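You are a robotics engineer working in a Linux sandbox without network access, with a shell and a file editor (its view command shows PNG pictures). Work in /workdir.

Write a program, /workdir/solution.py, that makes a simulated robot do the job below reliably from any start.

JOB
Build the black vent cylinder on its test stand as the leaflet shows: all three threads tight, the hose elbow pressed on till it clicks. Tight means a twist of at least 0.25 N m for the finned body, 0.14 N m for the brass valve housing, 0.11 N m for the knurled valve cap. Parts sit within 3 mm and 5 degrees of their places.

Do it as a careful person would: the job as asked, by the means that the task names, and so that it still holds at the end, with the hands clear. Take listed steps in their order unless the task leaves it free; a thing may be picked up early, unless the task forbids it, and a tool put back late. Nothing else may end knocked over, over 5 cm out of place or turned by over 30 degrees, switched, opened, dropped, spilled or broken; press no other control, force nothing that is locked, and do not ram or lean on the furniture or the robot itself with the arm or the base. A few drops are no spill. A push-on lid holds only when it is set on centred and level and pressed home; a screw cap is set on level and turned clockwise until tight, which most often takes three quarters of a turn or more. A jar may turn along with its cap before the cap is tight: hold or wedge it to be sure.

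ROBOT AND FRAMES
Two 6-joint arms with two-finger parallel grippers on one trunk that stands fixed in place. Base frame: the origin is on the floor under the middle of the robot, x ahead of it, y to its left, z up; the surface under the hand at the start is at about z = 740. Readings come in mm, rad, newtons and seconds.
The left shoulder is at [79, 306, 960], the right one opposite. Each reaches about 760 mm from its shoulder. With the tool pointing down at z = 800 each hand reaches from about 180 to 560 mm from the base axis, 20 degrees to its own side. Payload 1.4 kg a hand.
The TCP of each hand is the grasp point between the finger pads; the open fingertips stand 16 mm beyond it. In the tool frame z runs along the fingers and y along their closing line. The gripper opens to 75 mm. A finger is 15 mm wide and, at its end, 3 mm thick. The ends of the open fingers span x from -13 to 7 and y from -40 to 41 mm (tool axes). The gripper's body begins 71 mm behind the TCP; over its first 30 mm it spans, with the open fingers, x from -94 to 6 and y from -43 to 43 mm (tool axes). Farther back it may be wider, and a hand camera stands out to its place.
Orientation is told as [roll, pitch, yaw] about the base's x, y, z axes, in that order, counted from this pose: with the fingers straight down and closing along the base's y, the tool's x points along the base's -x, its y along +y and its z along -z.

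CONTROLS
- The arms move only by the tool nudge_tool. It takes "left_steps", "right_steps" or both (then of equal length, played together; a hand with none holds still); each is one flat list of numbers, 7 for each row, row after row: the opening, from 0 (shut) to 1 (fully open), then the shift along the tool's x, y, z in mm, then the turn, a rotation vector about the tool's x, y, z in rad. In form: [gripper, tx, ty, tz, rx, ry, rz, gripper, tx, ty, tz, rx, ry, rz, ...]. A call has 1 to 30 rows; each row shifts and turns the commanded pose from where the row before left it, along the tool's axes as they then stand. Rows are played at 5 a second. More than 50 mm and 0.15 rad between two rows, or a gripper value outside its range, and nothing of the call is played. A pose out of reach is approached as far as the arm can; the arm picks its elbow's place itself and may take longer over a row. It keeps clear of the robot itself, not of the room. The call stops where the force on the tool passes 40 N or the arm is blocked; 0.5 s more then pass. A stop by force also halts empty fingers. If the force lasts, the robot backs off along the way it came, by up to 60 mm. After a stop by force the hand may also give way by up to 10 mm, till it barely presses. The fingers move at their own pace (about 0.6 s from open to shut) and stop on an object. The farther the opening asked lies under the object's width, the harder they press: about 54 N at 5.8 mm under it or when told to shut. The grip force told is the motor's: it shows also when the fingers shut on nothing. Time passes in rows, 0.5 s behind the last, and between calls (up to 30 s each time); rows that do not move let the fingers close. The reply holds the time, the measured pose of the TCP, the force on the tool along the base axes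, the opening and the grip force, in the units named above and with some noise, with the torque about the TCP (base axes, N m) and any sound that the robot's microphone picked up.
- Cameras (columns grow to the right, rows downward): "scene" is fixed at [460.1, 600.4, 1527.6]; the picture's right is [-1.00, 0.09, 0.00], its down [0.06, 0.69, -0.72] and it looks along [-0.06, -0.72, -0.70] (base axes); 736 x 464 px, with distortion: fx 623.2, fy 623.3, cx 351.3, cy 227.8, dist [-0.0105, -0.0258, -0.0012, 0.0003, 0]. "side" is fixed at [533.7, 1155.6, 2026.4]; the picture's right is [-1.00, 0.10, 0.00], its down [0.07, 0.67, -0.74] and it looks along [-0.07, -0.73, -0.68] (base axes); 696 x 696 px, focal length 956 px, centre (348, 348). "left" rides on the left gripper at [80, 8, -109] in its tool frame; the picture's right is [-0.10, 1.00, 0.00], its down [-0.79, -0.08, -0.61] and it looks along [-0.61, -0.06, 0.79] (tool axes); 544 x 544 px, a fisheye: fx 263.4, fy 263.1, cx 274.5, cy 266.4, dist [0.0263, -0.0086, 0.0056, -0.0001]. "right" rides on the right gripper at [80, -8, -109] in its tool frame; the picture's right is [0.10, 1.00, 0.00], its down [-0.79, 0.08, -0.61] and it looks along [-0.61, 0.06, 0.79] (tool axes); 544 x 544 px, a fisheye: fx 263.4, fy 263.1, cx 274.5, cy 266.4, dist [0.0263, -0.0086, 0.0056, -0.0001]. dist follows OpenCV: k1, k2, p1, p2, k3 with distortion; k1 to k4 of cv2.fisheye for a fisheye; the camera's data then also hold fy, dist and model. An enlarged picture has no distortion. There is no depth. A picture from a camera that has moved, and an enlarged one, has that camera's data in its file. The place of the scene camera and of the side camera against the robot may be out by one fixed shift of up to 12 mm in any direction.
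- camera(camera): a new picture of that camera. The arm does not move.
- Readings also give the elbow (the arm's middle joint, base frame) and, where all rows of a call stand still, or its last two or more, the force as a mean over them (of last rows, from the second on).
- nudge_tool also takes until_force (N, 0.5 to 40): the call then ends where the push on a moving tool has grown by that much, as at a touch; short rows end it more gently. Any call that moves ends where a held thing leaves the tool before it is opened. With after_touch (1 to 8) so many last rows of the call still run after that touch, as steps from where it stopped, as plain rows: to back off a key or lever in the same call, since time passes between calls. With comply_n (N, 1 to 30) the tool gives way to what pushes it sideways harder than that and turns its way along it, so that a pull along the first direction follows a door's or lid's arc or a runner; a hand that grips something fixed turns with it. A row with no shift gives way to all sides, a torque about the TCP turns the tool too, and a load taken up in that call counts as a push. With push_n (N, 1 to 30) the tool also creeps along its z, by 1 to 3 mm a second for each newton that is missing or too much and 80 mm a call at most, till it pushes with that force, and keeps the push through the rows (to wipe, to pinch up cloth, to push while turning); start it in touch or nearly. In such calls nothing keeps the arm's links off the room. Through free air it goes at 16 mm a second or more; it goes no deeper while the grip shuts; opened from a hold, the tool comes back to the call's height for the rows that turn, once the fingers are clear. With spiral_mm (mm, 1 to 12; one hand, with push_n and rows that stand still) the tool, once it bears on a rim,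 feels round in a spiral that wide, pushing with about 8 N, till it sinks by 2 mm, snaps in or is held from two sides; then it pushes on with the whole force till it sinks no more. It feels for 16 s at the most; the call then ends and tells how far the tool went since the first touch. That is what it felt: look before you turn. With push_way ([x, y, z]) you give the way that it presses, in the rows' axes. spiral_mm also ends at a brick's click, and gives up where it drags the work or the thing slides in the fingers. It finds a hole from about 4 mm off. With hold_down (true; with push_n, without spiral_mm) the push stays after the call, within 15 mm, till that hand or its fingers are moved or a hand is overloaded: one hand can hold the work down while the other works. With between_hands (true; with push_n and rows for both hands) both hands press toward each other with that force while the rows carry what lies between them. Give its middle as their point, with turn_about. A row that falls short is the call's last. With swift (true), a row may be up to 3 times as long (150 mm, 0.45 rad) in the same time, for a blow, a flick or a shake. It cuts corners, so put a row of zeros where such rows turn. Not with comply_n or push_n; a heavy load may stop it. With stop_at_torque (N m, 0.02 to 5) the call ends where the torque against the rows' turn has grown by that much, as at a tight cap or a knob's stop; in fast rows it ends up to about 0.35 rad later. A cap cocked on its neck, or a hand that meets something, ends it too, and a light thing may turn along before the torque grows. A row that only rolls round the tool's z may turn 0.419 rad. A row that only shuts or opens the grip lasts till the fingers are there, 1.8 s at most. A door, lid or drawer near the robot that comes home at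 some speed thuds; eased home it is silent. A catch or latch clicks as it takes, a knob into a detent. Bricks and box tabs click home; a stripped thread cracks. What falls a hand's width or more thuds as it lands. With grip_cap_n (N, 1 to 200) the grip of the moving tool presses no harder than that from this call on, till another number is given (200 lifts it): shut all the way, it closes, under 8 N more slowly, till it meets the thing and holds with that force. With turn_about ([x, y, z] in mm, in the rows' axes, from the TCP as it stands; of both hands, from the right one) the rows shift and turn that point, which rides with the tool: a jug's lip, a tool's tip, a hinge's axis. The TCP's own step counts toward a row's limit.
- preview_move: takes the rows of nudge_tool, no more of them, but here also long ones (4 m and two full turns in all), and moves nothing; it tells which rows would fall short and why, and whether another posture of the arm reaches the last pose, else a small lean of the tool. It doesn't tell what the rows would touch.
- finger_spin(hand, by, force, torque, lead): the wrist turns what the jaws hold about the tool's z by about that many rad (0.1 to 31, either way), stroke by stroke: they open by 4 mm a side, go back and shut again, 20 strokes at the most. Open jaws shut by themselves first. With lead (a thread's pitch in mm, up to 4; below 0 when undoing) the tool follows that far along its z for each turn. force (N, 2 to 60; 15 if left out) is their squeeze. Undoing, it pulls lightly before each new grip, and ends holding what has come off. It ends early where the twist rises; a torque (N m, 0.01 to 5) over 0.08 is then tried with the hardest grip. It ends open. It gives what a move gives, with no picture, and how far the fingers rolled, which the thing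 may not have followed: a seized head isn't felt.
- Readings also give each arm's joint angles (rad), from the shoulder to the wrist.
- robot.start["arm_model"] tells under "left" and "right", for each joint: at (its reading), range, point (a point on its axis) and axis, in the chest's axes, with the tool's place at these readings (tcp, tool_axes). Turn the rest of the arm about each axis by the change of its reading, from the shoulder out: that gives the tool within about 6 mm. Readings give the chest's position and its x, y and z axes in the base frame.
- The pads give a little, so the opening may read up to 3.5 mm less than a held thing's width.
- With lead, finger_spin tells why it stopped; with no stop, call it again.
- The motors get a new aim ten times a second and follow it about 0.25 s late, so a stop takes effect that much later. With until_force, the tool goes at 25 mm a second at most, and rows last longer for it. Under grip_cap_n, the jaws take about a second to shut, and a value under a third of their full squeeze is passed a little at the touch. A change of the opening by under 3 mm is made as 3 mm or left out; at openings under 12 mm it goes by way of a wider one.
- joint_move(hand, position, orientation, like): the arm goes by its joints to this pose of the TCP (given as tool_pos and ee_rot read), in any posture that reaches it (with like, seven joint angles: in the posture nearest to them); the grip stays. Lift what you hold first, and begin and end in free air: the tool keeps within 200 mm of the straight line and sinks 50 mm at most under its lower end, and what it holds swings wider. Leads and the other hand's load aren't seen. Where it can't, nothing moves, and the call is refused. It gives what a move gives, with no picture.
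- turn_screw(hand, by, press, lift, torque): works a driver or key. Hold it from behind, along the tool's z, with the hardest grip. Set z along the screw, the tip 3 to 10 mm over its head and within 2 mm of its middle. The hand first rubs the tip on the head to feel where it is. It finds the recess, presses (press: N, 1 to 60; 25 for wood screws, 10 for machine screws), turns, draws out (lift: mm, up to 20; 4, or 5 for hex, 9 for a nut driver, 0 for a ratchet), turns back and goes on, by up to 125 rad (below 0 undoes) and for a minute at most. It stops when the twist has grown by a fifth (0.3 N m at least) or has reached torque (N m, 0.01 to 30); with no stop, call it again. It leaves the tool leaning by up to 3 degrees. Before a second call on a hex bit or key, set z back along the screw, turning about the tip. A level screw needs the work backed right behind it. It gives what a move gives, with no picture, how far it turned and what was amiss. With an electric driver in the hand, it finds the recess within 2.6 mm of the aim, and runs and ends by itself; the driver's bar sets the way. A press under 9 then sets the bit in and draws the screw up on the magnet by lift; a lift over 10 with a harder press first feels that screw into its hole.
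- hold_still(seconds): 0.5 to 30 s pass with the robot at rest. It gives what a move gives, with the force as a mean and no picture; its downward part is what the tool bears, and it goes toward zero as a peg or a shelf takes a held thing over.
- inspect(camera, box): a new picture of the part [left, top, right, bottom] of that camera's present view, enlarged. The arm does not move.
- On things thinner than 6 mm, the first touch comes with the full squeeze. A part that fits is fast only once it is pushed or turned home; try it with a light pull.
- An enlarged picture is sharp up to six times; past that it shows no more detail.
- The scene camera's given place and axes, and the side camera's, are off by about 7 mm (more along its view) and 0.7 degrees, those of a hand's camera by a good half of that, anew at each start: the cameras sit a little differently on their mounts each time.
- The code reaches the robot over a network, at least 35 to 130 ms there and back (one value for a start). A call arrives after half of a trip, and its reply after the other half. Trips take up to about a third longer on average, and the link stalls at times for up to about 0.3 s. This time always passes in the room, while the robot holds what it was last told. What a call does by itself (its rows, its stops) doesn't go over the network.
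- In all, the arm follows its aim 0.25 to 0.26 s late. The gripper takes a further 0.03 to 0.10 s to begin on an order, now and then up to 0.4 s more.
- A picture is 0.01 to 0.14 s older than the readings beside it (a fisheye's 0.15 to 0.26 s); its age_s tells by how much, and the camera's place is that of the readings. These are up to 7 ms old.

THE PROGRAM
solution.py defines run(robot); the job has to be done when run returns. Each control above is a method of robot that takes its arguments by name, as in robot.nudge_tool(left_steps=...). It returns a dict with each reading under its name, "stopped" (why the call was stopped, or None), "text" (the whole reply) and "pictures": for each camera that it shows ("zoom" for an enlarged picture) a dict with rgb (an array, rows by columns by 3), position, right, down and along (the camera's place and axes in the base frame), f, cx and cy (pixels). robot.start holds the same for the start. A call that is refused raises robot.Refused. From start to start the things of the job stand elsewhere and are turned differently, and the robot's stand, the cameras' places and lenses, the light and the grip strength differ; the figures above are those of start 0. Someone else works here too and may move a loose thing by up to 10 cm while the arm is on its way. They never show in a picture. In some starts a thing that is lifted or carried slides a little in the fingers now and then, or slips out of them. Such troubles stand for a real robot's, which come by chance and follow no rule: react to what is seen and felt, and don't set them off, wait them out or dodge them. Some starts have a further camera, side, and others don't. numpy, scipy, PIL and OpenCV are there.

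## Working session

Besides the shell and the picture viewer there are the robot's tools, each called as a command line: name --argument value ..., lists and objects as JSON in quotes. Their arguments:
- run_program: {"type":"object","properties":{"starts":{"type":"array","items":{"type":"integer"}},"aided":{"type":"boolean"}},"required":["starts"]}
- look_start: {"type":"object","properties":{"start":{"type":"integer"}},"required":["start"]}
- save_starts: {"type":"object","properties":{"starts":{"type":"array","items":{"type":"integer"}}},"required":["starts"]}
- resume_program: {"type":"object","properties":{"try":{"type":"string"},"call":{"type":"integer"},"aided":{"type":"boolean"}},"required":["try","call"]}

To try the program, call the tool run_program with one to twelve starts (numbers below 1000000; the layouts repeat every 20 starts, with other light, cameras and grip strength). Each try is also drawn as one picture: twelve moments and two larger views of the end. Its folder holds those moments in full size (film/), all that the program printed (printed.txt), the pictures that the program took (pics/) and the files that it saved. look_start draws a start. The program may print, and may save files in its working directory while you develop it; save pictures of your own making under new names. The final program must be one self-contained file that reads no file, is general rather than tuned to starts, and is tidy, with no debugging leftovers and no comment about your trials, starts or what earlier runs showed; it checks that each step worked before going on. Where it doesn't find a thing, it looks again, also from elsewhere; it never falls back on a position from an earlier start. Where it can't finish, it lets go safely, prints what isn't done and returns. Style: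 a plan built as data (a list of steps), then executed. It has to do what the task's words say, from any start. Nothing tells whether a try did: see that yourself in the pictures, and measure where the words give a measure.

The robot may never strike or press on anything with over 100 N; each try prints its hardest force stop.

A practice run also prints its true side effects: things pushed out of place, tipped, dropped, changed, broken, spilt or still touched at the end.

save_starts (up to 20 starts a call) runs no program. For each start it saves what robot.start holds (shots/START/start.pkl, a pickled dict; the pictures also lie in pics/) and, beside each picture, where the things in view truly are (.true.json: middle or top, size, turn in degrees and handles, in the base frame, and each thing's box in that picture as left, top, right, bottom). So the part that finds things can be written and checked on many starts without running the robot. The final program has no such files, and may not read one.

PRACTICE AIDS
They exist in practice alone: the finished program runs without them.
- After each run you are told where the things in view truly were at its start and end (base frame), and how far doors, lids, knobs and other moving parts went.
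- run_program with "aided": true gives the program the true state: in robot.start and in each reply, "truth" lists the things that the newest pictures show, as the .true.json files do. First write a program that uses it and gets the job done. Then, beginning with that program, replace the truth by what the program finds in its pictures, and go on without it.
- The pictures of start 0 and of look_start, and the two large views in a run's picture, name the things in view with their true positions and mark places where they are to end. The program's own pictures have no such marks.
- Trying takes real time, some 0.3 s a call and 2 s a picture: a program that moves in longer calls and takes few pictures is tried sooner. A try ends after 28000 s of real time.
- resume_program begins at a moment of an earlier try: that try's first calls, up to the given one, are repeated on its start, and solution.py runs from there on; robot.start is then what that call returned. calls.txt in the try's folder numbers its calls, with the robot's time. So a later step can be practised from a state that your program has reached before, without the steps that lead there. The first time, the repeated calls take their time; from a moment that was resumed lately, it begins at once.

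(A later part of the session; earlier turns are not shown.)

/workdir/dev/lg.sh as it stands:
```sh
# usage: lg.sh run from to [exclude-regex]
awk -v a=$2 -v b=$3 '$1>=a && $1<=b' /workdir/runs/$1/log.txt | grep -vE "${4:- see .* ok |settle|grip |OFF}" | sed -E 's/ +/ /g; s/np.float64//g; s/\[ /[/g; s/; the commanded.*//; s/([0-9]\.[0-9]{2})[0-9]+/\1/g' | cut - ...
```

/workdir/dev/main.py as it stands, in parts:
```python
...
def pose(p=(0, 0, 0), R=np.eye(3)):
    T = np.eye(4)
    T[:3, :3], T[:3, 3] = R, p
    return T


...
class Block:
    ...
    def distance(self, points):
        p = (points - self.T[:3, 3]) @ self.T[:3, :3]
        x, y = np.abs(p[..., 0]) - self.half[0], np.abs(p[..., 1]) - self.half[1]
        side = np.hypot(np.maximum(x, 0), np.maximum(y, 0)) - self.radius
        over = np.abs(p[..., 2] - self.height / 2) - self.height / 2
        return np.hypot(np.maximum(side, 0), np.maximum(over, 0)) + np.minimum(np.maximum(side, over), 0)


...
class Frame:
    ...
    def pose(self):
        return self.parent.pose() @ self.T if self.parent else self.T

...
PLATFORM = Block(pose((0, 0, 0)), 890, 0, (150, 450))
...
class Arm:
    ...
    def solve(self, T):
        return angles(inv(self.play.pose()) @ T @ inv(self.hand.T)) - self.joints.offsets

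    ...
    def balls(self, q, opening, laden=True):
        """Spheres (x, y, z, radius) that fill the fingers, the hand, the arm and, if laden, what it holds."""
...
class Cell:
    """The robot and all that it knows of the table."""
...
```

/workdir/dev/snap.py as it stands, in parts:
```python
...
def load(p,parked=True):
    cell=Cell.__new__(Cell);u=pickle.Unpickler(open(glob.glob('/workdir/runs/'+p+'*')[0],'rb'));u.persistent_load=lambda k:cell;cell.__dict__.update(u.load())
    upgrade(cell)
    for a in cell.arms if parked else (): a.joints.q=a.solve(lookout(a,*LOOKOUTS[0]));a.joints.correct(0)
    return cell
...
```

```bash
cd /workdir; cat solution.py; cat dev/debug.py; cat dev/snap.py; cat dev/ed.py; python - <<'EOF'
import pickle
d=pickle.load(open('runs/042_start17/probe.pkl','rb'))
print(len(d))
for A,T,o,t in d[:4]:
    print(A[:3,3],T[:3,3],o,t)
EOF
```

```text
import sys;sys.path.insert(0,'/workdir/dev')
from main import *
import re,pickle
def run(robot):
    cell=Cell(robot);arm=cell.arms[1];rng=np.random.default_rng(0);out=[]
    while len(out)<160:
        p=np.array([rng.uniform(150,210),rng.uniform(-620,330),rng.choice([755,790,830])])
        T=hand_pose(p,arm.facing(p+(60,0,0))+rng.uniform(-1.3,1.3),rng.uniform(-.3,.9));A=pose((140,0,0))@T
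        qs=[arm.solve(between(A,T,u)) for u in (0,.3,.6)]
        if any(np.any(q<LOWEST+.05) or np.any(q>HIGHEST-.05) for q in qs) or arm.clearance([],75)(qs[0])<2: continue
        o=rng.choice([.4,1.]);mid=raised(A,150)
        rows=[o,*twist_to(np.eye(4),inv(arm.hand.pose())@mid),o,*twist_to(np.eye(4),inv(mid)@A),o,*twist_to(np.eye(4),inv(A)@T)]
        r=robot.preview_move(right_steps=[float(x) for x in rows]);out.append((A,T,o,r['text']))
    pickle.dump(out,open('probe.pkl','wb'))
import os,sys,time,pickle,traceback
os.environ['OMP_NUM_THREADS']=os.environ['OPENBLAS_NUM_THREADS']='1'
import main
from snap import upgrade
from main import *
cv2.setNumThreads(1)
np.set_printoptions(precision=1,suppress=True,linewidth=200)
LOG=open('log.txt','w',buffering=1);S=dict(n=0,t=0,truth={},last=None)
def log(*a): print('%4d %5.0f'%(S['n'],S['t']),*a,file=LOG)
def wrapm(cls,name):
    def deco(f):
        old=getattr(cls,name);setattr(cls,name,lambda *a,**k:f(old,*a,**k))
    return deco
@wrapm(Cell,'call')
def _(old,self,control,**k):
    r=old(self,control,**k);S['n']+=1;S['t']=r.get('clock',S['t']);S['cell']=self
    if 'left_tool_pos' in r: S['r']=r
    S['now']={t['name'].split()[-1]:t for t in r.get('truth',[]) if 'yaw' in t};S['truth'].update(S['now'])
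    h=[l for l in r['text'].splitlines() if l.startswith('heard')]
    if r.get('stopped') or h: log('   !',r.get('stopped'),h)
    return r
def true_place(t):
    return np.array([*t['centre'][:2],np.mean(t['foot_top_z'])])-8*heading(np.radians(t['yaw']))*t['name'].endswith('elbow')
@wrapm(main,'fit')
def _(old,view,kind,M,spread,spins,screens):
    s=old(view,kind,M,spread,spins,screens);S['last']=(view,kind.shape,spun(M,s.spin),spread,0,0,screens,s);return s
@wrapm(Cell,'sight')
def _(old,self,thing,camera):
    S['last']=None;M0c=camera.T;self.rest();M0,H=self.bearing_on(thing,camera);C=H@self.kalman.P@H.T;ok=old(self,thing,camera)
    if S['last']:
        view,shape,M,spread,twist,scale,screens,s=S['last'];t=S['now'].get(thing.name)
        e=apply(thing.pose(),UP*thing.kind.height/2)-true_place(t) if t else ''
        if s.information is None: s.information=np.zeros((6,6))
        d=s.twist@np.linalg.solve(np.eye(6)+s.information@C,s.information@s.twist)
        log('    see %-7s %-5s %s q=%.2f sh=%.2f d2=%.0f w2=%.0f'%(thing.name,camera.name,'ok' if ok else 'NO',s.quality,s.share,d,s.twist@np.linalg.solve(spread,s.twist)),s.twist*[1,1,1,57,57,57],'err',e)
        S.setdefault('rec',[]).append(dict(n=S['n'],thing=thing.name,cam=camera.name,q={a.name:a.joints.q for a in self.arms},M=moved(M,s.twist),I=s.information,quality=s.quality,truth=t,ok=ok,T=thing.pose(),mount=S.setdefault('m'+camera.name,M0c)))
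        px=view.trace(shape,moved(M,s.twist),screens)[1];p0=view.trace(shape,M,screens,-1e9)[1]
        if len(px):
            A=np.vstack([px,p0]);c=(A.max(0)+A.min(0))/2;k=300/(np.ptp(A,axis=0).max()*1.2+20)
            im=cv2.warpAffine(np.uint8(np.clip(view.rgb[...,::-1]*(2 if view.rgb.dtype!=np.uint8 else 1),0,255)),np.c_[np.eye(2)*k,150-c*k],(300,300))
            for p in p0[::3]: cv2.circle(im,tuple(np.int32(((p-c)*k+150)*8)),4,(0,255,0),-1,cv2.LINE_AA,3)
            for p in px: cv2.circle(im,tuple(np.int32(((p-c)*k+150)*8)),4,(255,0,255),-1,cv2.LINE_AA,3)
            cv2.imwrite('s%04d_%s_%s_%s.jpg'%(S['n'],thing.name,camera.name,'ok' if ok else 'NO'),im)
    return ok
@wrapm(Cell,'find')
def _(old,self,thing,*a,**k):
    t0=time.process_time();old(self,thing,*a,**k);ok=thing.known;t=S['truth'].get(thing.name)
    log('FIND',thing.name,ok,thing.place(),thing.pose()[:3,2],'err',apply(thing.pose(),UP*thing.kind.height/2)-true_place(t) if t and ok else '?','cpu %.1f'%(time.process_time()-t0));return ok
@wrapm(Arm,'settle')
def _(old,self,T,*a,**k):
    n=S['n'];r=old(self,T,*a,**k);log('    settle',self.name,S['n']-n,twist_to(self.hand.pose(),T)*[1,1,1,57,57,57]);return r
def traced(name,cls=main,show=lambda *a,**k:'',after=lambda r,*a,**k:None):
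    old=getattr(cls,name)
    def f(*a,**k):
        s=show(*a,**k)
        if s is not None: log('>>',name,s)
        try: r=old(*a,**k)
        except Trouble as e:
            log('TROUBLE in',name,e);raise
        s=after(r,*a,**k)
        if s is not None: log('  <',name,*s)
        return r
    setattr(cls,name,f)
    for _,moves in main.PLAN: moves[:]=[(f if g is old else g,a) for g,a in moves]
def tilt(T): return np.degrees(T[:2,2])
def inhand(arm):
    t=arm.held;return t.T[:3,3],'lean %.1f roll %.1f'%(np.degrees(np.arctan2(-t.T[0,2],-t.T[2,2])),np.degrees(t.T[1,2])),'w',arm.width
for n in ('survey','site_stand','recover'): traced(n)
for n in ('mount','screw','press_home'): traced(n,show=lambda c,part,**k:part+' cpu %.0f'%time.process_time())
traced('pick',show=lambda t,g:None,after=lambda r,t,g:(*inhand(g.arm),'meant',inv(g.T)[:3,3]))
traced('close_on',show=lambda t,g:(g.arm.name,t.name,'lean %.2f r %.0f w %.0f'%(np.arccos(-g.T[2,2]),g.arm.reach(t.place()),g.hold.width)))
traced('set_down');traced('slide_stand',show=lambda c,w:(w[0],w[-1]),after=lambda r,c,w:(c.stand.place(),))
mst=lambda r,m,*a:(a,m.offset(),'tilt',tilt(inv(m.guide.pose())@m.part.pose()),'F',np.array(S['r'][m.arm.name+'_ft_force']))
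for n in ('press','wiggle','turn'): traced(n,Mating,lambda *a:None,mst)
traced('watch',Mating,lambda *a:None,lambda r,m:(*mst(r,m)[1:4],'guide',tilt(m.guide.pose()),'in hand',*inhand(m.arm)))
traced('turn',Wrench,lambda *a:None,lambda r,w,*x:('%.2f z %.2f tw %.2f Mz %.2f %.2f'%(r,w.part.T[2,3],w.twist(),w.arm.moment[2],w.arm.other.moment[2]),'w',w.arm.width,twist_to(w.arm.goal,w.arm.hand.pose())*[1,1,1,57,57,57]))
traced('regrip',Wrench,lambda *a:None,lambda r,w:(tilt(w.part.pose()),[(n[:2],S['truth'][n]['yaw'],S['truth'][n]['foot_top_z'][0]) for n in (w.part.name,w.part.parent.thing.name)]))
traced('seated',show=lambda *a:None,after=lambda r,c,p,*x:(p.name,p.T[:3,3],tilt(p.T)))
traced('plan_strokes',show=lambda *a:None,after=lambda r,*a:(r[0].name,np.array(r[1:])))
@wrapm(Arm,'nudge')
def _(old,self,rows,**k):
    r=old(self,rows,**k)
    if 'stop_at_torque' in k: S['mz']=self.moment[2];S['w']=self.width
    if 'grip_cap_n' in k and rows[0]==0: log('    grip',self.name,self.width)
    return r

import copyreg
@wrapm(Cell,'__init__')
def _(old,self,robot):
    if not S.get('load'): old(self,robot)
    else:
        self.__dict__.clear();u=pickle.Unpickler(open(S['load'],'rb'));u.persistent_load=lambda k:self;self.__dict__.update(u.load());self.robot=robot
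        upgrade(self)
def snapshot(cell,i):
    d={k:v for k,v in cell.__dict__.items() if k!='robot'};d['shots']={}
    p=pickle.Pickler(open('step%02d_%d.pkl'%(i,S['n']),'wb'));p.persistent_id=lambda o:1 if o is cell else None;p.dump(d)
def play(robot,load=None,last=99,attempts=None):
    first=0
    if load:
        import glob
        f=S['load']=glob.glob('/workdir/runs/'+load+'*')[0];first,S['n']=map(int,f.split('step')[-1][:-4].split('_'))
    def snap(i,f):
        def g(cell,**k):
            if i not in S.setdefault('snaps',[]): S['snaps'].append(i);snapshot(cell,i)
            return f(cell,**k)
        return g
    main.PLAN[:]=[(t,[(snap(i,f),a) for f,a in m]) for i,(t,m) in enumerate(main.PLAN)][first:last+1]
    if attempts: main.ATTEMPTS=attempts
    main.run(robot);print('cpu %.0f'%time.process_time())
import re
@wrapm(Cell,'call')
def _(old,self,control,**k):
    r=old(self,control,**k)
    for l in r['text'].splitlines():
        key=re.sub(r'[-0-9., \[\]]+','',l)
        if ' row ' in l and 'stopped' not in l: log('   !',l[:200])
        elif key not in S.setdefault('lines',set()):
            S['lines'].add(key)
            if S['n']>12 and ':' not in l[:22]: log('   TEXT',l[:300])
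    return r
@wrapm(Arm,'follow')
def _(old,self,path,*a,**k):
    r=old(self,path,*a,**k);d=twist_to(self.command,self.reading(S['r']))*[1,1,1,57,57,57]
    if np.abs(d[:3]).max()>9 or np.abs(d[3:]).max()>1.5: log('   OFF',self.name,d,'q',self.joints.q,'sag',np.int32(self.sag*1000),'F',np.array(S['r'][self.name+'_ft_force']))
    return r

traced('barb_way',show=lambda *a:None,after=lambda r,c:('%.0f'%np.degrees(bearing(r)),S['truth'].get('stand',{}).get('yaw')))
traced('suppose',Cell,lambda *a:None,lambda r,c,t,T,cam:(t.name,cam.name,T[:3,3],T[:3,2],'%.2f'%r))
traced('set_aside',show=lambda c,t,*a:t.name)
main.DBG=lambda *a:log('   DBG',*a)

traced('put_back');traced('in_place',show=lambda *a:None,after=lambda r,*a:(r,) if r else None)
traced('shorten',Wrench,lambda *a:None,lambda r,w:(np.array([w.last,w.yaw,w.first]),))
T0=time.time()
@wrapm(Cell,'call')
def _(old,self,control,**k):
    S['own']=S.get('own',0)+1
    if S['own']>S.get('cap',2400) or os.path.exists('/workdir/tmp/STOP'): raise RuntimeError('dev cap')
    return old(self,control,**k)
def chaos(drops):
    def drop(arm,phase):
        if arm.held and drops.get(arm.held.name)==phase:
            del drops[arm.held.name];log('DROP',arm.held.name,phase,arm.held.place());f=arm.held.hold.squeeze
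            arm.grip(arm.width+8);arm.grip(0,f);arm.cell.call('camera',camera='scene');t=S['now'].get(arm.held.name);log('   lies',t and (t['centre'],t['foot_top_z']))
            raise Trouble('dev drop')
    @wrapm(Arm,'travel')
    def _(old,self,T):
        drop(self,'lift')
        if self.held and drops.get(self.held.name)=='travel':
            c=self.route(self.solve(T),12)
            if c: self.go(list(np.linspace(c[0],(c[0]+c[1])/2,10)))
            drop(self,'travel')
        old(self,T);drop(self,'top')
    @wrapm(Mating,'sink')
    def _(old,self,*a):
        drop(self.arm,'lined');return old(self,*a)
traced('suppose_seated',Cell,lambda *a:None,lambda r,c,t:(t.name,'%.2f'%r))

@wrapm(Cell,'sight')
def _(old,self,thing,camera):
    r=old(self,thing,camera)
    if r and thing.name=='elbow' and 'elbow' in S['now'] and thing.place()[2]>900: log('    spin %.1f true %.1f'%(np.degrees(bearing(thing.pose()[:3,0])),S['now']['elbow']['yaw']))
    return r
import sys,os;sys.path.insert(0,'/workdir/dev')
os.environ['OMP_NUM_THREADS']=os.environ['OPENBLAS_NUM_THREADS']='1'
from main import *
import pickle,glob,time
np.set_printoptions(precision=2,suppress=True,linewidth=170)
def load(p,parked=True):
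    cell=Cell.__new__(Cell);u=pickle.Unpickler(open(glob.glob('/workdir/runs/'+p+'*')[0],'rb'));u.persistent_load=lambda k:cell;cell.__dict__.update(u.load())
    upgrade(cell)
    for a in cell.arms if parked else (): a.joints.q=a.solve(lookout(a,*LOOKOUTS[0]));a.joints.correct(0)
    return cell
def upgrade(cell):
    for t in cell.things.values():
        t.kind=KINDS[t.name]
        if not hasattr(t,'axis'): t.axis=Axis(t)
    for t in cell.stack:
        if isinstance(t.parent,Thing):
            D=inv(t.parent.axis.pose())@t.parent.pose();t.T=D@t.T;t.parent=t.parent.axis;K=np.kron(np.eye(2),D[:3,:3]);P=cell.kalman.P
            P[t.states]=K@P[t.states];P[:,t.states]=P[:,t.states]@K.T
import glob
def sub(old,new,count=1):
    hits=[f for f in sorted(glob.glob('/workdir/src/p*.py')) if old in open(f).read()]
    n=sum(open(f).read().count(old) for f in hits)
    assert n>=1 and (count==0 or n==count),('matches',n,old[:70])
    for f in hits:
        s=open(f).read().replace(old,new);open(f,'w').write(s)
def cut(start,end,new):
    hits=[f for f in sorted(glob.glob('/workdir/src/p*.py')) if start in open(f).read()]
    assert len(hits)==1,(hits,start);s=open(hits[0]).read();assert s.count(start)==1,start;a=s.index(start);b=s.index(end,a+1) if end else len(s)
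    open(hits[0],'w').write(s[:a]+new+s[b:])
160
[ 328.29048665 -357.91800161  760.61541362] [ 188.29048665 -357.91800161  760.61541362] 0.4 right hand would fall short: row 3 (row 3: the arm would meet the robot's body; short by 41.0 mm and 0.0 rad; no clear posture reaches the last pose from here)
[341.28709243 -49.23583442 834.71298314] [201.28709243 -49.23583442 834.71298314] 1.0 right hand would fall short: row 3 (row 3: the arm would meet the robot's body; short by 51.0 mm and 0.0 rad; no clear posture reaches the last pose from here)
[ 342.10568864 -613.27269973  796.16665852] [ 202.10568864 -613.27269973  796.16665852] 1.0 every row is in reach
[ 326.50111124 -260.34789425  796.43281525] [ 186.50111124 -260.34789425  796.43281525] 1.0 right hand would fall short: row 3 (row 3: the arm would meet the robot's body; short by 45.0 mm and 0.0 rad; no clear posture reaches the last pose from here)
```

```bash
cd /workdir; cat > dev/t24.py <<'EOF'
from snap import *
import re
d=pickle.load(open('/workdir/runs/042_start17/probe.pkl','rb'))
class R: start=pickle.load(open('/workdir/shots/17/start.pkl','rb'))
cell=Cell(R);arm=cell.arms[1]
rows=[]
for A,T,o,t in d:
    m=re.search(r"fall short: row 3 \(row 3: the arm would meet the robot's body; short by ([\d.]+) mm",t)
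    if m: s=float(m.group(1));hit=1
    elif 'every row' in t: s=0;hit=0
    else: continue
    if s>135: continue
    X=pose((s,0,0))@T;b=arm.balls(arm.solve(X),o*75)
    g=PLATFORM.distance(b[:,:3])-b[:,3];k=g.argmin()
    rows.append((hit,g[k],k,*b[k],o,s))
rows=np.array(rows);print(len(rows))
np.set_printoptions(precision=0,suppress=True,linewidth=170)
for r in rows[np.lexsort((-rows[:,1],-rows[:,0]))]: print(r[:-2],r[-2],r[-1])
EOF
cd dev; python t24.py
```

```text
145
[  1.  37.  26. 206.  -9. 870.  19.] 0.4 78.0
[  1.  36.  26. 205.  23. 869.  19.] 0.4 65.0
[   1.   35.   20.  204. -238.  875.   19.] 0.4 63.0
[   1.   35.   18.  204. -365.  865.   19.] 0.4 45.0
[   1.   35.   20.  204. -195.  840.   19.] 0.4 29.0
[  1.  35.  20. 204.   5. 834.  19.] 0.4 68.0
[  1.  34.  26. 203. -71. 823.  19.] 0.4 57.0
[  1.  33.  20. 202. -84. 872.  19.] 0.4 29.0
[  1.  33.  26. 202. -18. 864.  19.] 0.4 62.0
[   1.   33.   24.  202. -370.  869.   19.] 0.4 41.0
[  1.  32.  20. 201.  -8. 833.  19.] 0.4 39.0
[   1.   32.   20.  201. -234.  855.   19.] 0.4 44.0
[   1.   31.   33.  199. -383.  812.   18.] 0.4 40.0
[   1.   29.   24.  198. -454.  897.   19.] 0.4 28.0
[   1.   28.   33.  196. -300.  887.   18.] 0.4 28.0
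[   1.   28.   33.  196. -326.  881.   18.] 0.4 51.0
[   1.   27.   33.  195. -174.  874.   18.] 0.4 57.0
[   1.   26.   21.  194. -460.  880.   19.] 0.4 49.0
[   1.   25.    6.  190. -271.  887.   15.] 0.4 59.0
[   1.   25.    8.  189. -123.  835.   14.] 1.0 102.0
[  1.  24.   8. 188. -92. 826.  14.] 1.0 57.0
[   1.   24.   33.  192. -420.  811.   18.] 0.4 50.0
[   1.   24.   15.  189. -434.  890.   15.] 0.4 41.0
[   1.   22.   15.  187. -381.  890.   15.] 0.4 15.0
[  1.  22.   8. 186.  17. 857.  14.] 1.0 99.0
[  1.  20.  26. 187.  49. 904.  19.] 0.4 44.0
[  1.  20.  20. 186. -24. 903.  19.] 0.4 72.0
[   1.   19.   16.  183. -442.  899.   15.] 0.4 15.0
[  1.  19.   8. 183. -64. 849.  14.] 1.0 76.0
[   1.   18.   20.  187. -438.  862.   19.] 0.4 52.0
[  1.  18.   6. 183.  16. 847.  15.] 1.0 71.0
[   1.   18.    6.  183. -302.  846.   15.] 1.0 39.0
[   1.   18.    8.  182. -186.  836.   14.] 1.0 65.0
[   1.   17.   15.  182. -446.  849.   15.] 1.0 60.0
[   1.   17.   33.  142. -154.  925.   18.] 1.0 9.0
[   1.   17.   33.  172. -396.  917.   18.] 1.0 29.0
[  1.  17.   8. 181.  43. 840.  14.] 1.0 65.0
[   1.   16.   15.  181. -399.  813.   15.] 1.0 52.0
[   1.   15.   33.  183. -350.  814.   18.] 0.4 51.0
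[   1.   15.   20.  179. -468.  873.   19.] 0.4 3.0
[   1.   15.    6.  180. -274.  846.   15.] 1.0 45.0
[  1.  14.   7. 179. -96. 859.  15.] 1.0 66.0
[   1.   14.   33.  182. -184.  843.   18.] 0.4 56.0
[   1.   14.   15.  179. -439.  890.   15.] 1.0 30.0
[   1.   13.   33.  181. -212.  851.   18.] 1.0 90.0
[  1.  13.  33. 181.   7. 788.  18.] 1.0 80.0
[  1.  13.   5. 175.  34. 875.  12.] 1.0 45.0
[   1.   12.   33.  180. -203.  863.   18.] 0.4 70.0
[   1.   12.   33.  180. -179.  853.   18.] 1.0 51.0
[   1.   12.   33.  180. -314.  861.   18.] 0.4 81.0
[  1.  12.  32. 141.  23. 917.  15.] 1.0 24.0
[   1.   12.   33.  180. -196.  786.   18.] 1.0 69.0
[  1.  11.  33. 179.   5. 832.  18.] 1.0 133.0
[  1.  11.  33. 179.  -4. 788.  18.] 0.4 57.0
[   1.   11.   15.  176. -308.  890.   15.] 1.0 12.0
[   1.   10.   33.  178. -364.  858.   18.] 1.0 94.0
[   1.   10.   33.  178. -193.  834.   18.] 1.0 71.0
[  1.  10.  33. 178.  53. 788.  18.] 0.4 112.0
[  1.  10.   8. 174.  80. 869.  14.] 1.0 81.0
[   1.    9.   33.  177. -349.  853.   18.] 1.0 55.0
[   1.    9.   33.  177. -399.  852.   18.] 0.4 119.0
[   1.    9.   33.  177. -164.  862.   18.] 1.0 55.0
[  1.   8.   8. 172. 148. 877.  14.] 1.0 61.0
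[  1.   8.   8. 172.  28. 877.  14.] 1.0 4.0
[   1.    8.   33.   95. -242.  916.   18.] 0.4 70.0
[  1.   8.  33. 176.  -3. 807.  18.] 1.0 119.0
[   1.    7.   33.  126. -314.  915.   18.] 1.0 78.0
[   1.    7.   33.   72. -462.  911.   18.] 0.4 32.0
[   1.    6.   33.  174. -233.  863.   18.] 0.4 113.0
[   1.    6.   33.  174. -392.  868.   18.] 1.0 74.0
[   1.    5.   33.  121. -276.  913.   18.] 1.0 91.0
[  1.   5.   6. 170. -44. 890.  15.] 1.0 12.0
[  1.   4.   6. 169.   3. 890.  15.] 1.0 45.0
[   1.    4.   33.  172. -235.  869.   18.] 1.0 59.0
[   1.    2.    6.  167. -296.  882.   15.] 1.0 23.0
[   1.    2.   15.  167. -345.  886.   15.] 1.0 23.0
[   1.    2.   33.  170. -387.  871.   18.] 0.4 93.0
[  1.   1.   6. 166. -43. 885.  15.] 1.0 48.0
[  1.   1.   7. 164.   4. 899.  15.] 1.0 10.0
[   1.    0.   33.  168. -449.  813.   18.] 0.4 80.0
[  1.  -1.   7. 161. -63. 898.  15.] 1.0 45.0
[   1.   -1.   33.  141. -466.  896.   18.] 0.4 34.0
[  1.  -3.  33. 165.  -6. 872.  18.] 1.0 75.0
[   1.   -6.   33.  134. -274.  902.   18.] 1.0 19.0
[   1.   -9.   33.   50. -459.  798.   18.] 1.0 9.0
[   1.  -11.   32.  137. -454.  874.   15.] 1.0 14.0
[   1.  -14.   33.  127. -356.  894.   18.] 1.0 24.0
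[   1.  -15.   32.  150. -439.  841.   15.] 0.4 87.0
[   1.  -15.   33.  111. -377.  893.   18.] 1.0 23.0
[  1. -17.  33.  53.  11. 891.  18.] 0.4 7.0
[   1.  -18.   33.  125. -329.  881.   18.] 0.4 30.0
[   1.  -18.   33.  101. -115.  880.   18.] 0.4 29.0
[   1.  -18.   33.   52. -167.  885.   18.] 1.0 17.0
[   1.  -18.   33.  144. -192.  873.   18.] 1.0 108.0
[   1.  -18.   33.  148. -234.  879.   18.] 0.4 18.0
[   1.  -18.   33.   97. -392.  887.   18.] 0.4 51.0
[  1. -18.  33.  69. -93. 877.  18.] 0.4 31.0
[   1.  -18.   33.  116. -320.  887.   18.] 0.4 81.0
[   1.  -18.   33.   98. -179.  885.   18.] 0.4 39.0
[   1.  -18.   33.  135. -169.  880.   18.] 1.0 33.0
[   0.  104.   15.  175. -566.  845.   15.] 1.0 0.0
[   0.  101.   33.   96. -568.  901.   18.] 0.4 0.0
[   0.   98.   33.  120. -566.  878.   18.] 1.0 0.0
[   0.   92.   20.  175. -558.  868.   19.] 0.4 0.0
[   0.   89.    6.  162. -553.  835.   15.] 1.0 0.0
[   0.   85.   33.   57. -553.  829.   18.] 1.0 0.0
[   0.   85.   46.  235. -519.  947.   38.] 1.0 0.0
[   0.   75.   33.   72. -543.  843.   18.] 1.0 0.0
[   0.   71.   33.  217. -509.  885.   18.] 0.4 0.0
[   0.   59.   33.  179. -517.  917.   18.] 1.0 0.0
[   0.   58.   33.  219. -481.  881.   18.] 0.4 0.0
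[   0.   57.   33.  171. -508.  934.   18.] 0.4 0.0
[   0.   55.   18.  157. -524.  838.   19.] 0.4 0.0
[   0.   54.   33.  161. -446.  961.   18.] 0.4 0.0
[   0.   51.   33.  106. -519.  894.   18.] 0.4 0.0
[   0.   45.   11.  201. -177.  850.    6.] 0.4 0.0
[   0.   44.   33.  103. -501.  925.   18.] 0.4 0.0
[   0.   42.    0.  196. -185.  826.    4.] 1.0 0.0
[   0.   42.   33.  209. -458.  806.   18.] 0.4 0.0
[   0.   34.   33.  129. -489.  924.   18.] 1.0 0.0
[   0.   32.   33.  166. -479.  927.   18.] 0.4 0.0
[   0.   30.   32.  182. -355.  922.   15.] 0.4 0.0
[   0.   27.    2.  179. -466.  850.    6.] 1.0 0.0
[   0.   26.    6.  175. -482.  842.   15.] 1.0 0.0
[   0.   26.   15.  191. -236.  887.   15.] 1.0 0.0
[   0.   16.   33.  100. -482.  902.   18.] 0.4 0.0
[   0.   13.   33.  179. -440.  901.   18.] 0.4 0.0
[   0.   12.    9.  123. -466.  826.    4.] 1.0 0.0
[   0.   12.   19.  167. -453.  915.   19.] 1.0 0.0
[   0.   11.   33.  162. -467.  910.   18.] 1.0 0.0
[   0.    7.    6.  156. -471.  850.   15.] 1.0 0.0
[   0.    7.   31.  161. -440.  909.   15.] 1.0 0.0
[   0.    5.    6.  157. -469.  891.   15.] 1.0 0.0
[  0.   5.  31. 160. -56. 907.  15.] 1.0 0.0
[   0.   -1.   33.  100. -345.  907.   18.] 0.4 0.0
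[   0.   -2.   33.  158. -412.  903.   18.] 1.0 0.0
[   0.   -4.   33.  142. -350.  904.   18.] 1.0 0.0
[   0.   -6.   33.   81. -462.  813.   18.] 1.0 0.0
[   0.   -9.   33.  148. -459.  802.   18.] 1.0 0.0
[   0.  -10.   33.  120. -449.  898.   18.] 0.4 0.0
[  0. -11.  33.  62. -57. 897.  18.] 0.4 0.0
[  0. -12.  33. 131. -59. 896.  18.] 1.0 0.0
[   0.  -15.   15.  148. -441.  889.   15.] 0.4 0.0
[   0.  -18.   33.   65. -421.  882.   18.] 1.0 0.0
[   0.  -18.   33.   38. -441.  886.   18.] 1.0 0.0
```

```bash
cd /workdir; cat > dev/t24.py <<'EOF'
from snap import *
import re
d=pickle.load(open('/workdir/runs/042_start17/probe.pkl','rb'))
class R: start=pickle.load(open('/workdir/shots/17/start.pkl','rb'))
cell=Cell(R);arm=cell.arms[1]
rows=[]
for A,T,o,t in d:
    m=re.search(r"fall short: row 3 \(row 3: the arm would meet the robot's body; short by ([\d.]+) mm",t)
    if m: s=float(m.group(1));hit=1
    elif 'every row' in t: s=0;hit=0
    else: continue
    if s>135: continue
    X=pose((s,0,0))@T;b=arm.balls(arm.solve(X),o*75)
    g=PLATFORM.distance(b[:,:3])-b[:,3]
    rows.append((hit,g[18:27].min(),g[:18].min(),g[27:31].min(),g[34:].min(),*X[:3,3],*(-100*X[0,:3]),o*10,s))
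rows=np.array(rows);print(len(rows))
for r in rows[np.lexsort((-rows[:,1],-rows[:,0]))]:
    if r[0] or r[1]<50: print(*np.int32(r))
EOF
cd dev; python t24.py
```

```text
145
1 116 129 101 96 310 18 761 89 3 -43 10 133
1 113 129 104 96 315 -385 796 84 4 -52 4 119
1 100 107 115 110 282 -257 762 93 -29 -19 4 113
1 96 100 113 109 267 -8 762 98 -10 -12 10 75
1 90 105 51 48 316 45 794 62 27 -72 10 119
1 84 103 48 48 306 125 760 65 44 -61 4 112
1 75 87 90 86 282 -226 796 70 60 -38 4 81
1 72 85 84 83 286 -215 835 75 -21 -61 10 108
1 63 59 80 77 272 -264 796 63 68 -36 10 94
1 61 67 87 84 246 -455 762 68 -72 -8 4 93
1 58 70 81 84 275 -314 835 44 -79 -41 4 70
1 56 62 83 99 247 -248 836 90 15 -39 10 91
1 55 63 72 74 244 -503 796 43 -87 -20 10 74
1 54 45 74 77 260 -269 796 50 -81 -27 10 55
1 51 46 73 74 271 -330 834 37 -82 -41 10 90
1 47 57 65 73 234 -337 797 93 -21 -28 4 81
1 46 42 32 27 265 -76 760 45 77 -43 10 69
1 45 36 57 53 249 -83 761 54 80 -25 10 71
1 44 57 33 28 262 117 760 44 78 -42 4 57
1 43 12 76 109 206 67 834 -42 75 49 10 45
1 39 31 58 62 249 -230 796 48 82 -29 10 55
1 39 35 75 95 234 -246 837 81 47 -33 10 78
1 38 52 35 30 241 -407 761 83 32 -43 4 87
1 37 41 63 88 232 0 760 -39 84 35 4 78
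1 36 39 57 60 229 -413 762 27 -96 -1 4 51
1 36 38 63 74 226 42 759 -25 91 30 4 65
1 35 50 36 31 257 -330 794 43 76 -46 4 80
1 35 20 67 83 220 -319 797 60 79 -1 10 29
1 35 39 59 77 232 -237 797 23 97 -5 4 63
1 35 40 53 65 236 -395 796 13 -98 -9 4 45
1 35 17 52 55 232 21 761 -5 99 3 10 65
1 35 37 56 58 228 -209 762 23 97 0 4 29
1 35 40 50 48 236 25 761 20 97 -11 4 68
1 34 17 54 60 236 -215 762 -11 99 4 10 65
1 34 40 59 75 233 -186 797 35 92 -11 4 28
1 34 38 58 60 227 -78 762 39 91 -4 4 57
1 34 27 59 66 252 -49 834 36 84 -38 10 51
1 34 40 51 48 240 -159 763 -11 99 -2 4 57
1 33 14 53 70 229 -95 796 -3 99 2 10 66
1 33 18 55 69 235 15 796 26 95 -13 10 71
1 33 18 53 65 236 -296 796 21 96 -13 10 39
1 33 16 50 51 232 -400 762 17 -98 -7 10 52
1 33 17 56 72 233 -442 797 25 -96 -10 10 60
1 33 24 52 67 257 -116 762 -45 89 5 10 57
1 33 18 54 71 243 -118 798 -17 98 -1 10 76
1 33 37 55 72 232 -69 797 15 98 -6 4 29
1 33 36 47 52 229 -58 761 -1 99 0 4 62
1 33 36 47 46 229 -357 760 0 -99 0 4 41
1 33 24 50 59 262 -172 797 -35 93 -10 10 102
1 33 14 52 68 231 -260 796 7 99 -4 10 45
1 32 39 65 89 220 -258 837 90 -19 -36 4 70
1 32 21 53 80 254 -16 797 -37 92 1 10 99
1 31 39 42 38 238 -247 761 27 94 -18 4 40
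1 31 36 47 46 231 17 761 11 99 -6 4 39
1 31 40 45 44 241 -196 794 21 95 -22 4 44
1 31 39 41 36 239 -287 761 31 92 -21 4 50
1 31 17 65 83 206 -200 798 74 -66 5 10 9
1 30 1 64 96 211 21 835 -26 94 18 10 10
1 30 33 59 60 212 -165 762 74 66 -3 4 18
1 29 33 50 72 227 -410 797 -4 -99 1 4 28
1 29 8 49 60 222 155 794 -9 99 10 10 61
1 28 35 56 71 221 -385 797 73 65 -17 4 34
1 28 18 27 20 241 140 760 33 88 -31 10 80
1 27 3 69 100 215 -16 837 37 92 -6 10 45
1 27 16 61 66 193 -386 763 85 -50 10 10 24
1 27 8 61 85 214 55 794 -35 85 38 10 4
1 26 -1 62 97 213 -66 837 -17 98 6 10 45
1 26 19 51 64 227 -252 797 65 -71 -24 10 33
1 26 30 47 64 213 -490 794 -19 -96 19 4 49
1 26 19 62 93 210 -446 836 -18 -97 12 4 15
1 25 25 65 94 219 -257 836 6 99 -3 4 59
1 25 34 50 62 224 -403 797 71 -64 -26 4 30
1 25 36 38 39 234 -489 794 20 -95 -21 4 51
1 25 22 67 98 213 -370 837 41 -90 -9 4 15
1 24 23 68 98 211 -417 837 64 -74 -14 4 41
1 23 10 66 98 190 -259 837 91 -40 -6 10 12
1 23 33 45 59 212 -419 797 91 -29 -27 4 51
1 23 34 49 57 239 -45 834 27 89 -33 4 56
1 23 1 63 90 219 -354 836 14 -98 -8 10 23
1 22 17 53 73 180 15 798 98 -17 7 10 24
1 22 5 66 96 203 -81 837 74 65 -14 10 12
1 21 19 47 62 210 -319 797 86 43 -22 10 23
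1 20 23 51 94 217 57 795 -61 65 44 4 44
1 19 24 57 80 222 7 835 19 96 -15 4 72
1 19 17 44 45 193 -435 762 94 31 -7 10 14
1 19 13 59 89 197 -392 837 92 -27 -25 10 30
1 18 33 28 36 236 -433 795 61 61 -49 4 52
1 18 1 58 82 220 -41 836 29 93 -19 10 48
1 17 9 45 84 238 77 797 -55 80 18 10 81
1 17 6 53 71 228 -100 835 33 89 -28 10 59
1 17 28 38 53 213 -59 797 86 39 -31 4 29
1 16 1 54 76 223 -292 835 30 92 -23 10 23
1 15 23 41 59 198 -491 797 93 18 -31 4 3
1 13 0 55 82 214 -166 836 56 76 -30 10 19
1 6 8 47 80 194 -416 836 87 29 -38 4 32
1 4 13 43 70 212 -95 836 69 53 -48 4 39
1 -1 2 36 72 190 33 836 83 10 -53 4 7
1 -3 0 34 69 193 -178 835 81 -13 -56 10 17
1 -3 7 34 65 204 -44 835 75 28 -59 4 31
1 -3 16 1 0 188 -501 760 72 -34 -59 10 9
0 47 37 76 82 197 -43 763 98 11 15 10 0
0 45 25 88 117 208 -184 838 73 -65 16 10 0
0 43 32 81 99 196 -348 797 86 43 24 4 0
0 33 39 54 70 202 -338 797 99 -1 -12 4 0
0 32 12 74 106 160 -478 838 -24 -96 -5 10 0
0 32 25 49 56 184 -537 795 76 -28 -58 10 0
0 31 27 74 104 156 -501 837 82 -56 -2 10 0
0 30 5 70 101 152 -519 837 99 -3 -12 10 0
0 26 7 49 70 169 -520 797 95 20 -22 10 0
0 16 20 41 63 179 -55 797 99 1 -3 10 0
0 14 22 39 63 168 -441 798 96 -24 6 10 0
0 11 18 49 86 167 -452 837 95 -27 -12 10 0
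0 3 9 41 74 196 -30 836 85 13 -49 4 0
0 3 -15 43 81 178 -442 837 32 -93 -13 4 0
0 2 -1 33 58 196 -440 797 44 -89 -6 10 0
0 0 22 19 44 188 -433 797 93 -16 -32 10 0
0 -3 5 39 71 170 -487 836 76 -38 -52 10 0
```

```bash
cd /workdir; sh dev/lg.sh 041_start47 1235 1330 "settle|grip |OFF" | head -90
```

```text
1235 1131 see cap left ok q=0.67 sh=0.97 d2=4 w2=1 [-0.1 -0.7 1.2 0.4 -0. 0.1] err [7.5 -3.3 -0.8]
1236 1131 see cap right ok q=0.73 sh=0.88 d2=1 w2=0 [-1.1 0.1 0.5 0. -0.1 -0. ] err [7.5 -3.3 -0.8]
1237 1131 see elbow left ok q=0.66 sh=0.46 d2=0 w2=0 [0.1 -0.2 -0.6 -0. 0.3 0.2] err [6.4 -2.6 -0.9]
1237 1131 spin -169.6 true -170.0
1238 1131 see elbow right ok q=0.59 sh=0.91 d2=4 w2=1 [-0.4 0.1 -0. 0.6 -1. 0.2] err [6.4 -2.7 -0.9]
1238 1131 spin -170.1 true -170.0
1238 1131 < watch [-0.7 1. 36.4] tilt [0. -0.] guide [0. -0.2] in hand [8. 0.1 19.7] lean 41.5 roll 0.1 w 14.8
1239 1133 < press ((2.5), 0.0) [-0.1 -1.5 33. ] tilt [-0. -0.] F [1.1 3.2 2.2]
1240 1134 < press ((2.5), 0) [0.6 -0.4 32.3] tilt [-0.4 -0.1] F [2.5 6.5 4.7]
1241 1135 < press ((2.5), 1.0) [-0.8 -0.7 29.5] tilt [0. -0.1] F [1.2 2.8 2. ]
1242 1136 < press ((2.5), 0.0) [-0.3 0.3 28.1] tilt [-0.2 -0.1] F [0.7 2.3 2.2]
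1244 1137 see cap scene ok q=0.85 sh=0.62 d2=0 w2=1 [0.1 0.2 -1.1 -0.5 -0.1 0.1] err [7.5 -3.1 -0.8]
1245 1137 see cap side ok q=0.85 sh=0.66 d2=0 w2=0 [0. -0.3 0.3 -0.2 -0.1 0.1] err [7.6 -3.3 -0.8]
1246 1137 see cap left ok q=0.74 sh=0.74 d2=1 w2=1 [-0.1 -0.4 1.2 0.4 -0. 0.1] err [7.6 -3.4 -0.8]
1247 1137 see cap right ok q=0.73 sh=0.72 d2=0 w2=0 [0.2 0.2 -0.4 0. 0. -0. ] err [7.6 -3.3 -0.8]
1248 1137 see elbow left ok q=0.67 sh=0.45 d2=1 w2=0 [0.4 -0.1 -0.4 -0.1 0.6 0.4] err [6.6 -3. -0.8]
1248 1137 spin -169.3 true -169.0
1249 1137 see elbow right ok q=0.58 sh=0.96 d2=3 w2=1 [-0.3 0.1 -0.4 0.5 -0.9 0.1] err [6.5 -3. -0.8]
1249 1137 spin -169.7 true -169.0
1249 1137 < watch [-0.1 0.1 28. ] tilt [-0.3 -0.1] guide [0. -0.2] in hand [7.9 0.1 19.8] lean 41.4 roll 0.1 w 14.8
1254 1143 see cap scene ok q=0.84 sh=0.65 d2=0 w2=0 [0.1 0.2 -0.6 -0.4 -0. 0. ] err [7.5 -3.2 -0.7]
1255 1143 see cap side ok q=0.85 sh=0.67 d2=0 w2=0 [-0. -0.3 0.4 -0.2 -0.1 0.1] err [7.6 -3.4 -0.7]
1256 1143 see cap left ok q=0.71 sh=0.74 d2=5 w2=1 [-0.1 -0.8 1.1 0.5 -0. 0.2] err [7.5 -3.3 -0.7]
1257 1143 see cap right ok q=0.74 sh=0.66 d2=0 w2=0 [-0.1 -0.2 0.2 0.1 -0. -0.1] err [7.5 -3.3 -0.7]
1258 1143 see elbow scene ok q=0.70 sh=1.00 d2=2 w2=1 [0.3 1.8 -0.1 -0.2 0. -0.1] err [7.8 -3.1 -0.4]
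1258 1143 spin -176.8 true -169.0
1259 1143 see elbow side ok q=0.70 sh=1.00 d2=0 w2=0 [-0.2 0.3 0.1 -0.1 0.9 1. ] err [7.8 -2.9 -0.6]
1259 1143 spin -177.7 true -169.0
1260 1143 see elbow left ok q=0.55 sh=1.00 d2=4 w2=4 [-0. -0.9 0.2 0.8 3.8 -0.2] err [7.8 -3. -1.1]
1260 1143 spin -177.0 true -169.0
1261 1143 see elbow right ok q=0.63 sh=1.00 d2=1 w2=1 [-0.1 0.2 -0.3 0.1 1.6 -0.4] err [7.8 -3. -1. ]
1261 1143 spin -176.5 true -169.0
1261 1143 < seated elbow [0.1 -0. 25.2] [-0.1 -0. ]
1261 1143 >> press_home elbow cpu 87
1267 1153 < barb_way -170 -169.0
1267 1153 >> close_on ('left', 'elbow', 'lean 0.50 r 346 w 16')
1271 1158 see elbow left ok q=0.61 sh=1.00 d2=2 w2=1 [-0.4 0.8 -0.4 0. 0.3 -0.2] err [8. -3.2 -0.9]
1271 1158 spin -176.4 true -169.0
1275 1161 see elbow left ok q=0.61 sh=1.00 d2=1 w2=1 [-0.5 -0.2 -0.4 -0.2 -1.2 0.3] err [7.8 -3.3 -0.9]
1275 1161 spin -176.6 true -169.0
1278 1164 see elbow left ok q=0.58 sh=1.00 d2=0 w2=0 [0. 0.2 -0.1 -0.1 0. -0.2] err [7.9 -3.3 -0.9]
1278 1164 spin -176.6 true -169.0
1291 1177 ! None ['heard: snap']
```

```bash
cd /workdir; grep -n "DROP\|lies\|TROUBLE\|FIND" runs/041_start118/log.txt | tail -30 | cut -c1-170; ls runs/041_start118/film; ls runs/041_start118 | grep -v '^s[0-9]'
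```

```text
752: 605   332 FIND sleeve False [ 327.5  327.4 1000. ] [-0.2 -0.   1. ] err ? cpu 15.9
753: 605   332 TROUBLE in mount the sleeve is nowhere to be seen
842: 655   354 FIND sleeve False [327.6 327.6 999.7] [-0.2 -0.   1. ] err ? cpu 14.9
921: 701   382 FIND sleeve False [256.6 460.9 999.9] [-0.2 -0.1  1. ] err ? cpu 13.6
1002: 747   409 FIND sleeve False [ 327.2  175.7 1001. ] [-0.3  0.1  1. ] err ? cpu 15.8
1082: 793   437 FIND sleeve False [ 469.5  379.9 1001.8] [-0.4 -0.1  0.9] err ? cpu 14.4
1166: 842   463 FIND sleeve False [298.8 370.5 999.6] [-0. -0.  1.] err ? cpu 15.5
1245: 886   489 FIND sleeve False [ 328.6  329.6 1001.4] [-0.2 -0.   1. ] err ? cpu 15.5
1246: 886   489 TROUBLE in mount the sleeve is nowhere to be seen
1338: 939   511 FIND sleeve False [ 328.4  329.7 1000.9] [-0.2 -0.   1. ] err ? cpu 15.6
1419: 986   540 FIND sleeve False [ 255.4  460.  1000.1] [-0.2 -0.1  1. ] err ? cpu 12.5
1498:1030   566 FIND sleeve False [ 327.1  174.4 1000.6] [-0.3  0.1  1. ] err ? cpu 15.6
1582:1079   594 FIND sleeve False [ 468.   382.1 1000.7] [-0.4 -0.1  0.9] err ? cpu 13.7
1666:1128   619 FIND sleeve False [294.6 371.9 999.3] [-0.  0.  1.] err ? cpu 17.1
1745:1172   646 FIND sleeve False [ 332.1  327.  1001.2] [-0.2 -0.   1. ] err ? cpu 15.7
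1746:1172   646 TROUBLE in mount the sleeve is nowhere to be seen
1839:1226   669 FIND sleeve False [ 331.8  326.9 1000.8] [-0.2 -0.   1. ] err ? cpu 16.6
1918:1272   699 FIND sleeve False [ 255.4  461.2 1000.3] [-0.2 -0.1  1. ] err ? cpu 13.0
1996:1315   725 FIND sleeve False [ 326.1  175.8 1000.9] [-0.3  0.1  1. ] err ? cpu 15.6
2079:1363   753 FIND sleeve False [ 470.5  379.6 1002.1] [-0.4 -0.1  0.9] err ? cpu 15.5
2168:1417   780 FIND sleeve False [ 297.   371.6 1000. ] [-0. -0.  1.] err ? cpu 18.6
2247:1461   809 FIND sleeve False [ 328.5  330.  1000. ] [-0.2 -0.   1. ] err ? cpu 15.0
2248:1461   809 TROUBLE in mount the sleeve is nowhere to be seen
2337:1511   831 FIND sleeve False [ 328.6  330.1 1000. ] [-0.2 -0.   1. ] err ? cpu 14.2
2416:1557   858 FIND sleeve False [254.6 458.8 999.4] [-0.2 -0.1  1. ] err ? cpu 13.0
2496:1602   885 FIND sleeve False [ 326.5  176.2 1002.4] [-0.3  0.1  1. ] err ? cpu 16.7
2578:1650   914 FIND sleeve False [ 470.7  379.9 1003.1] [-0.4 -0.1  0.9] err ? cpu 14.4
2662:1699   940 FIND sleeve False [297.1 372.4 998.6] [-0.  0.  1.] err ? cpu 15.5
2741:1743   965 FIND sleeve False [329.5 329.2 999.9] [-0.2 -0.   1. ] err ? cpu 14.4
2742:1743   965 TROUBLE in mount the sleeve is nowhere to be seen
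00_0s.png
01_66s.png
02_109s.png
03_200s.png
04_281s.png
05_404s.png
06_462s.png
07_566s.png
08_671s.png
09_833s.png
10_914s.png
11_987s.png
calls.txt
film
film.png
log.txt
pics
printed.txt
solution.py
step00_0.pkl
step01_238.pkl
step02_290.pkl
```

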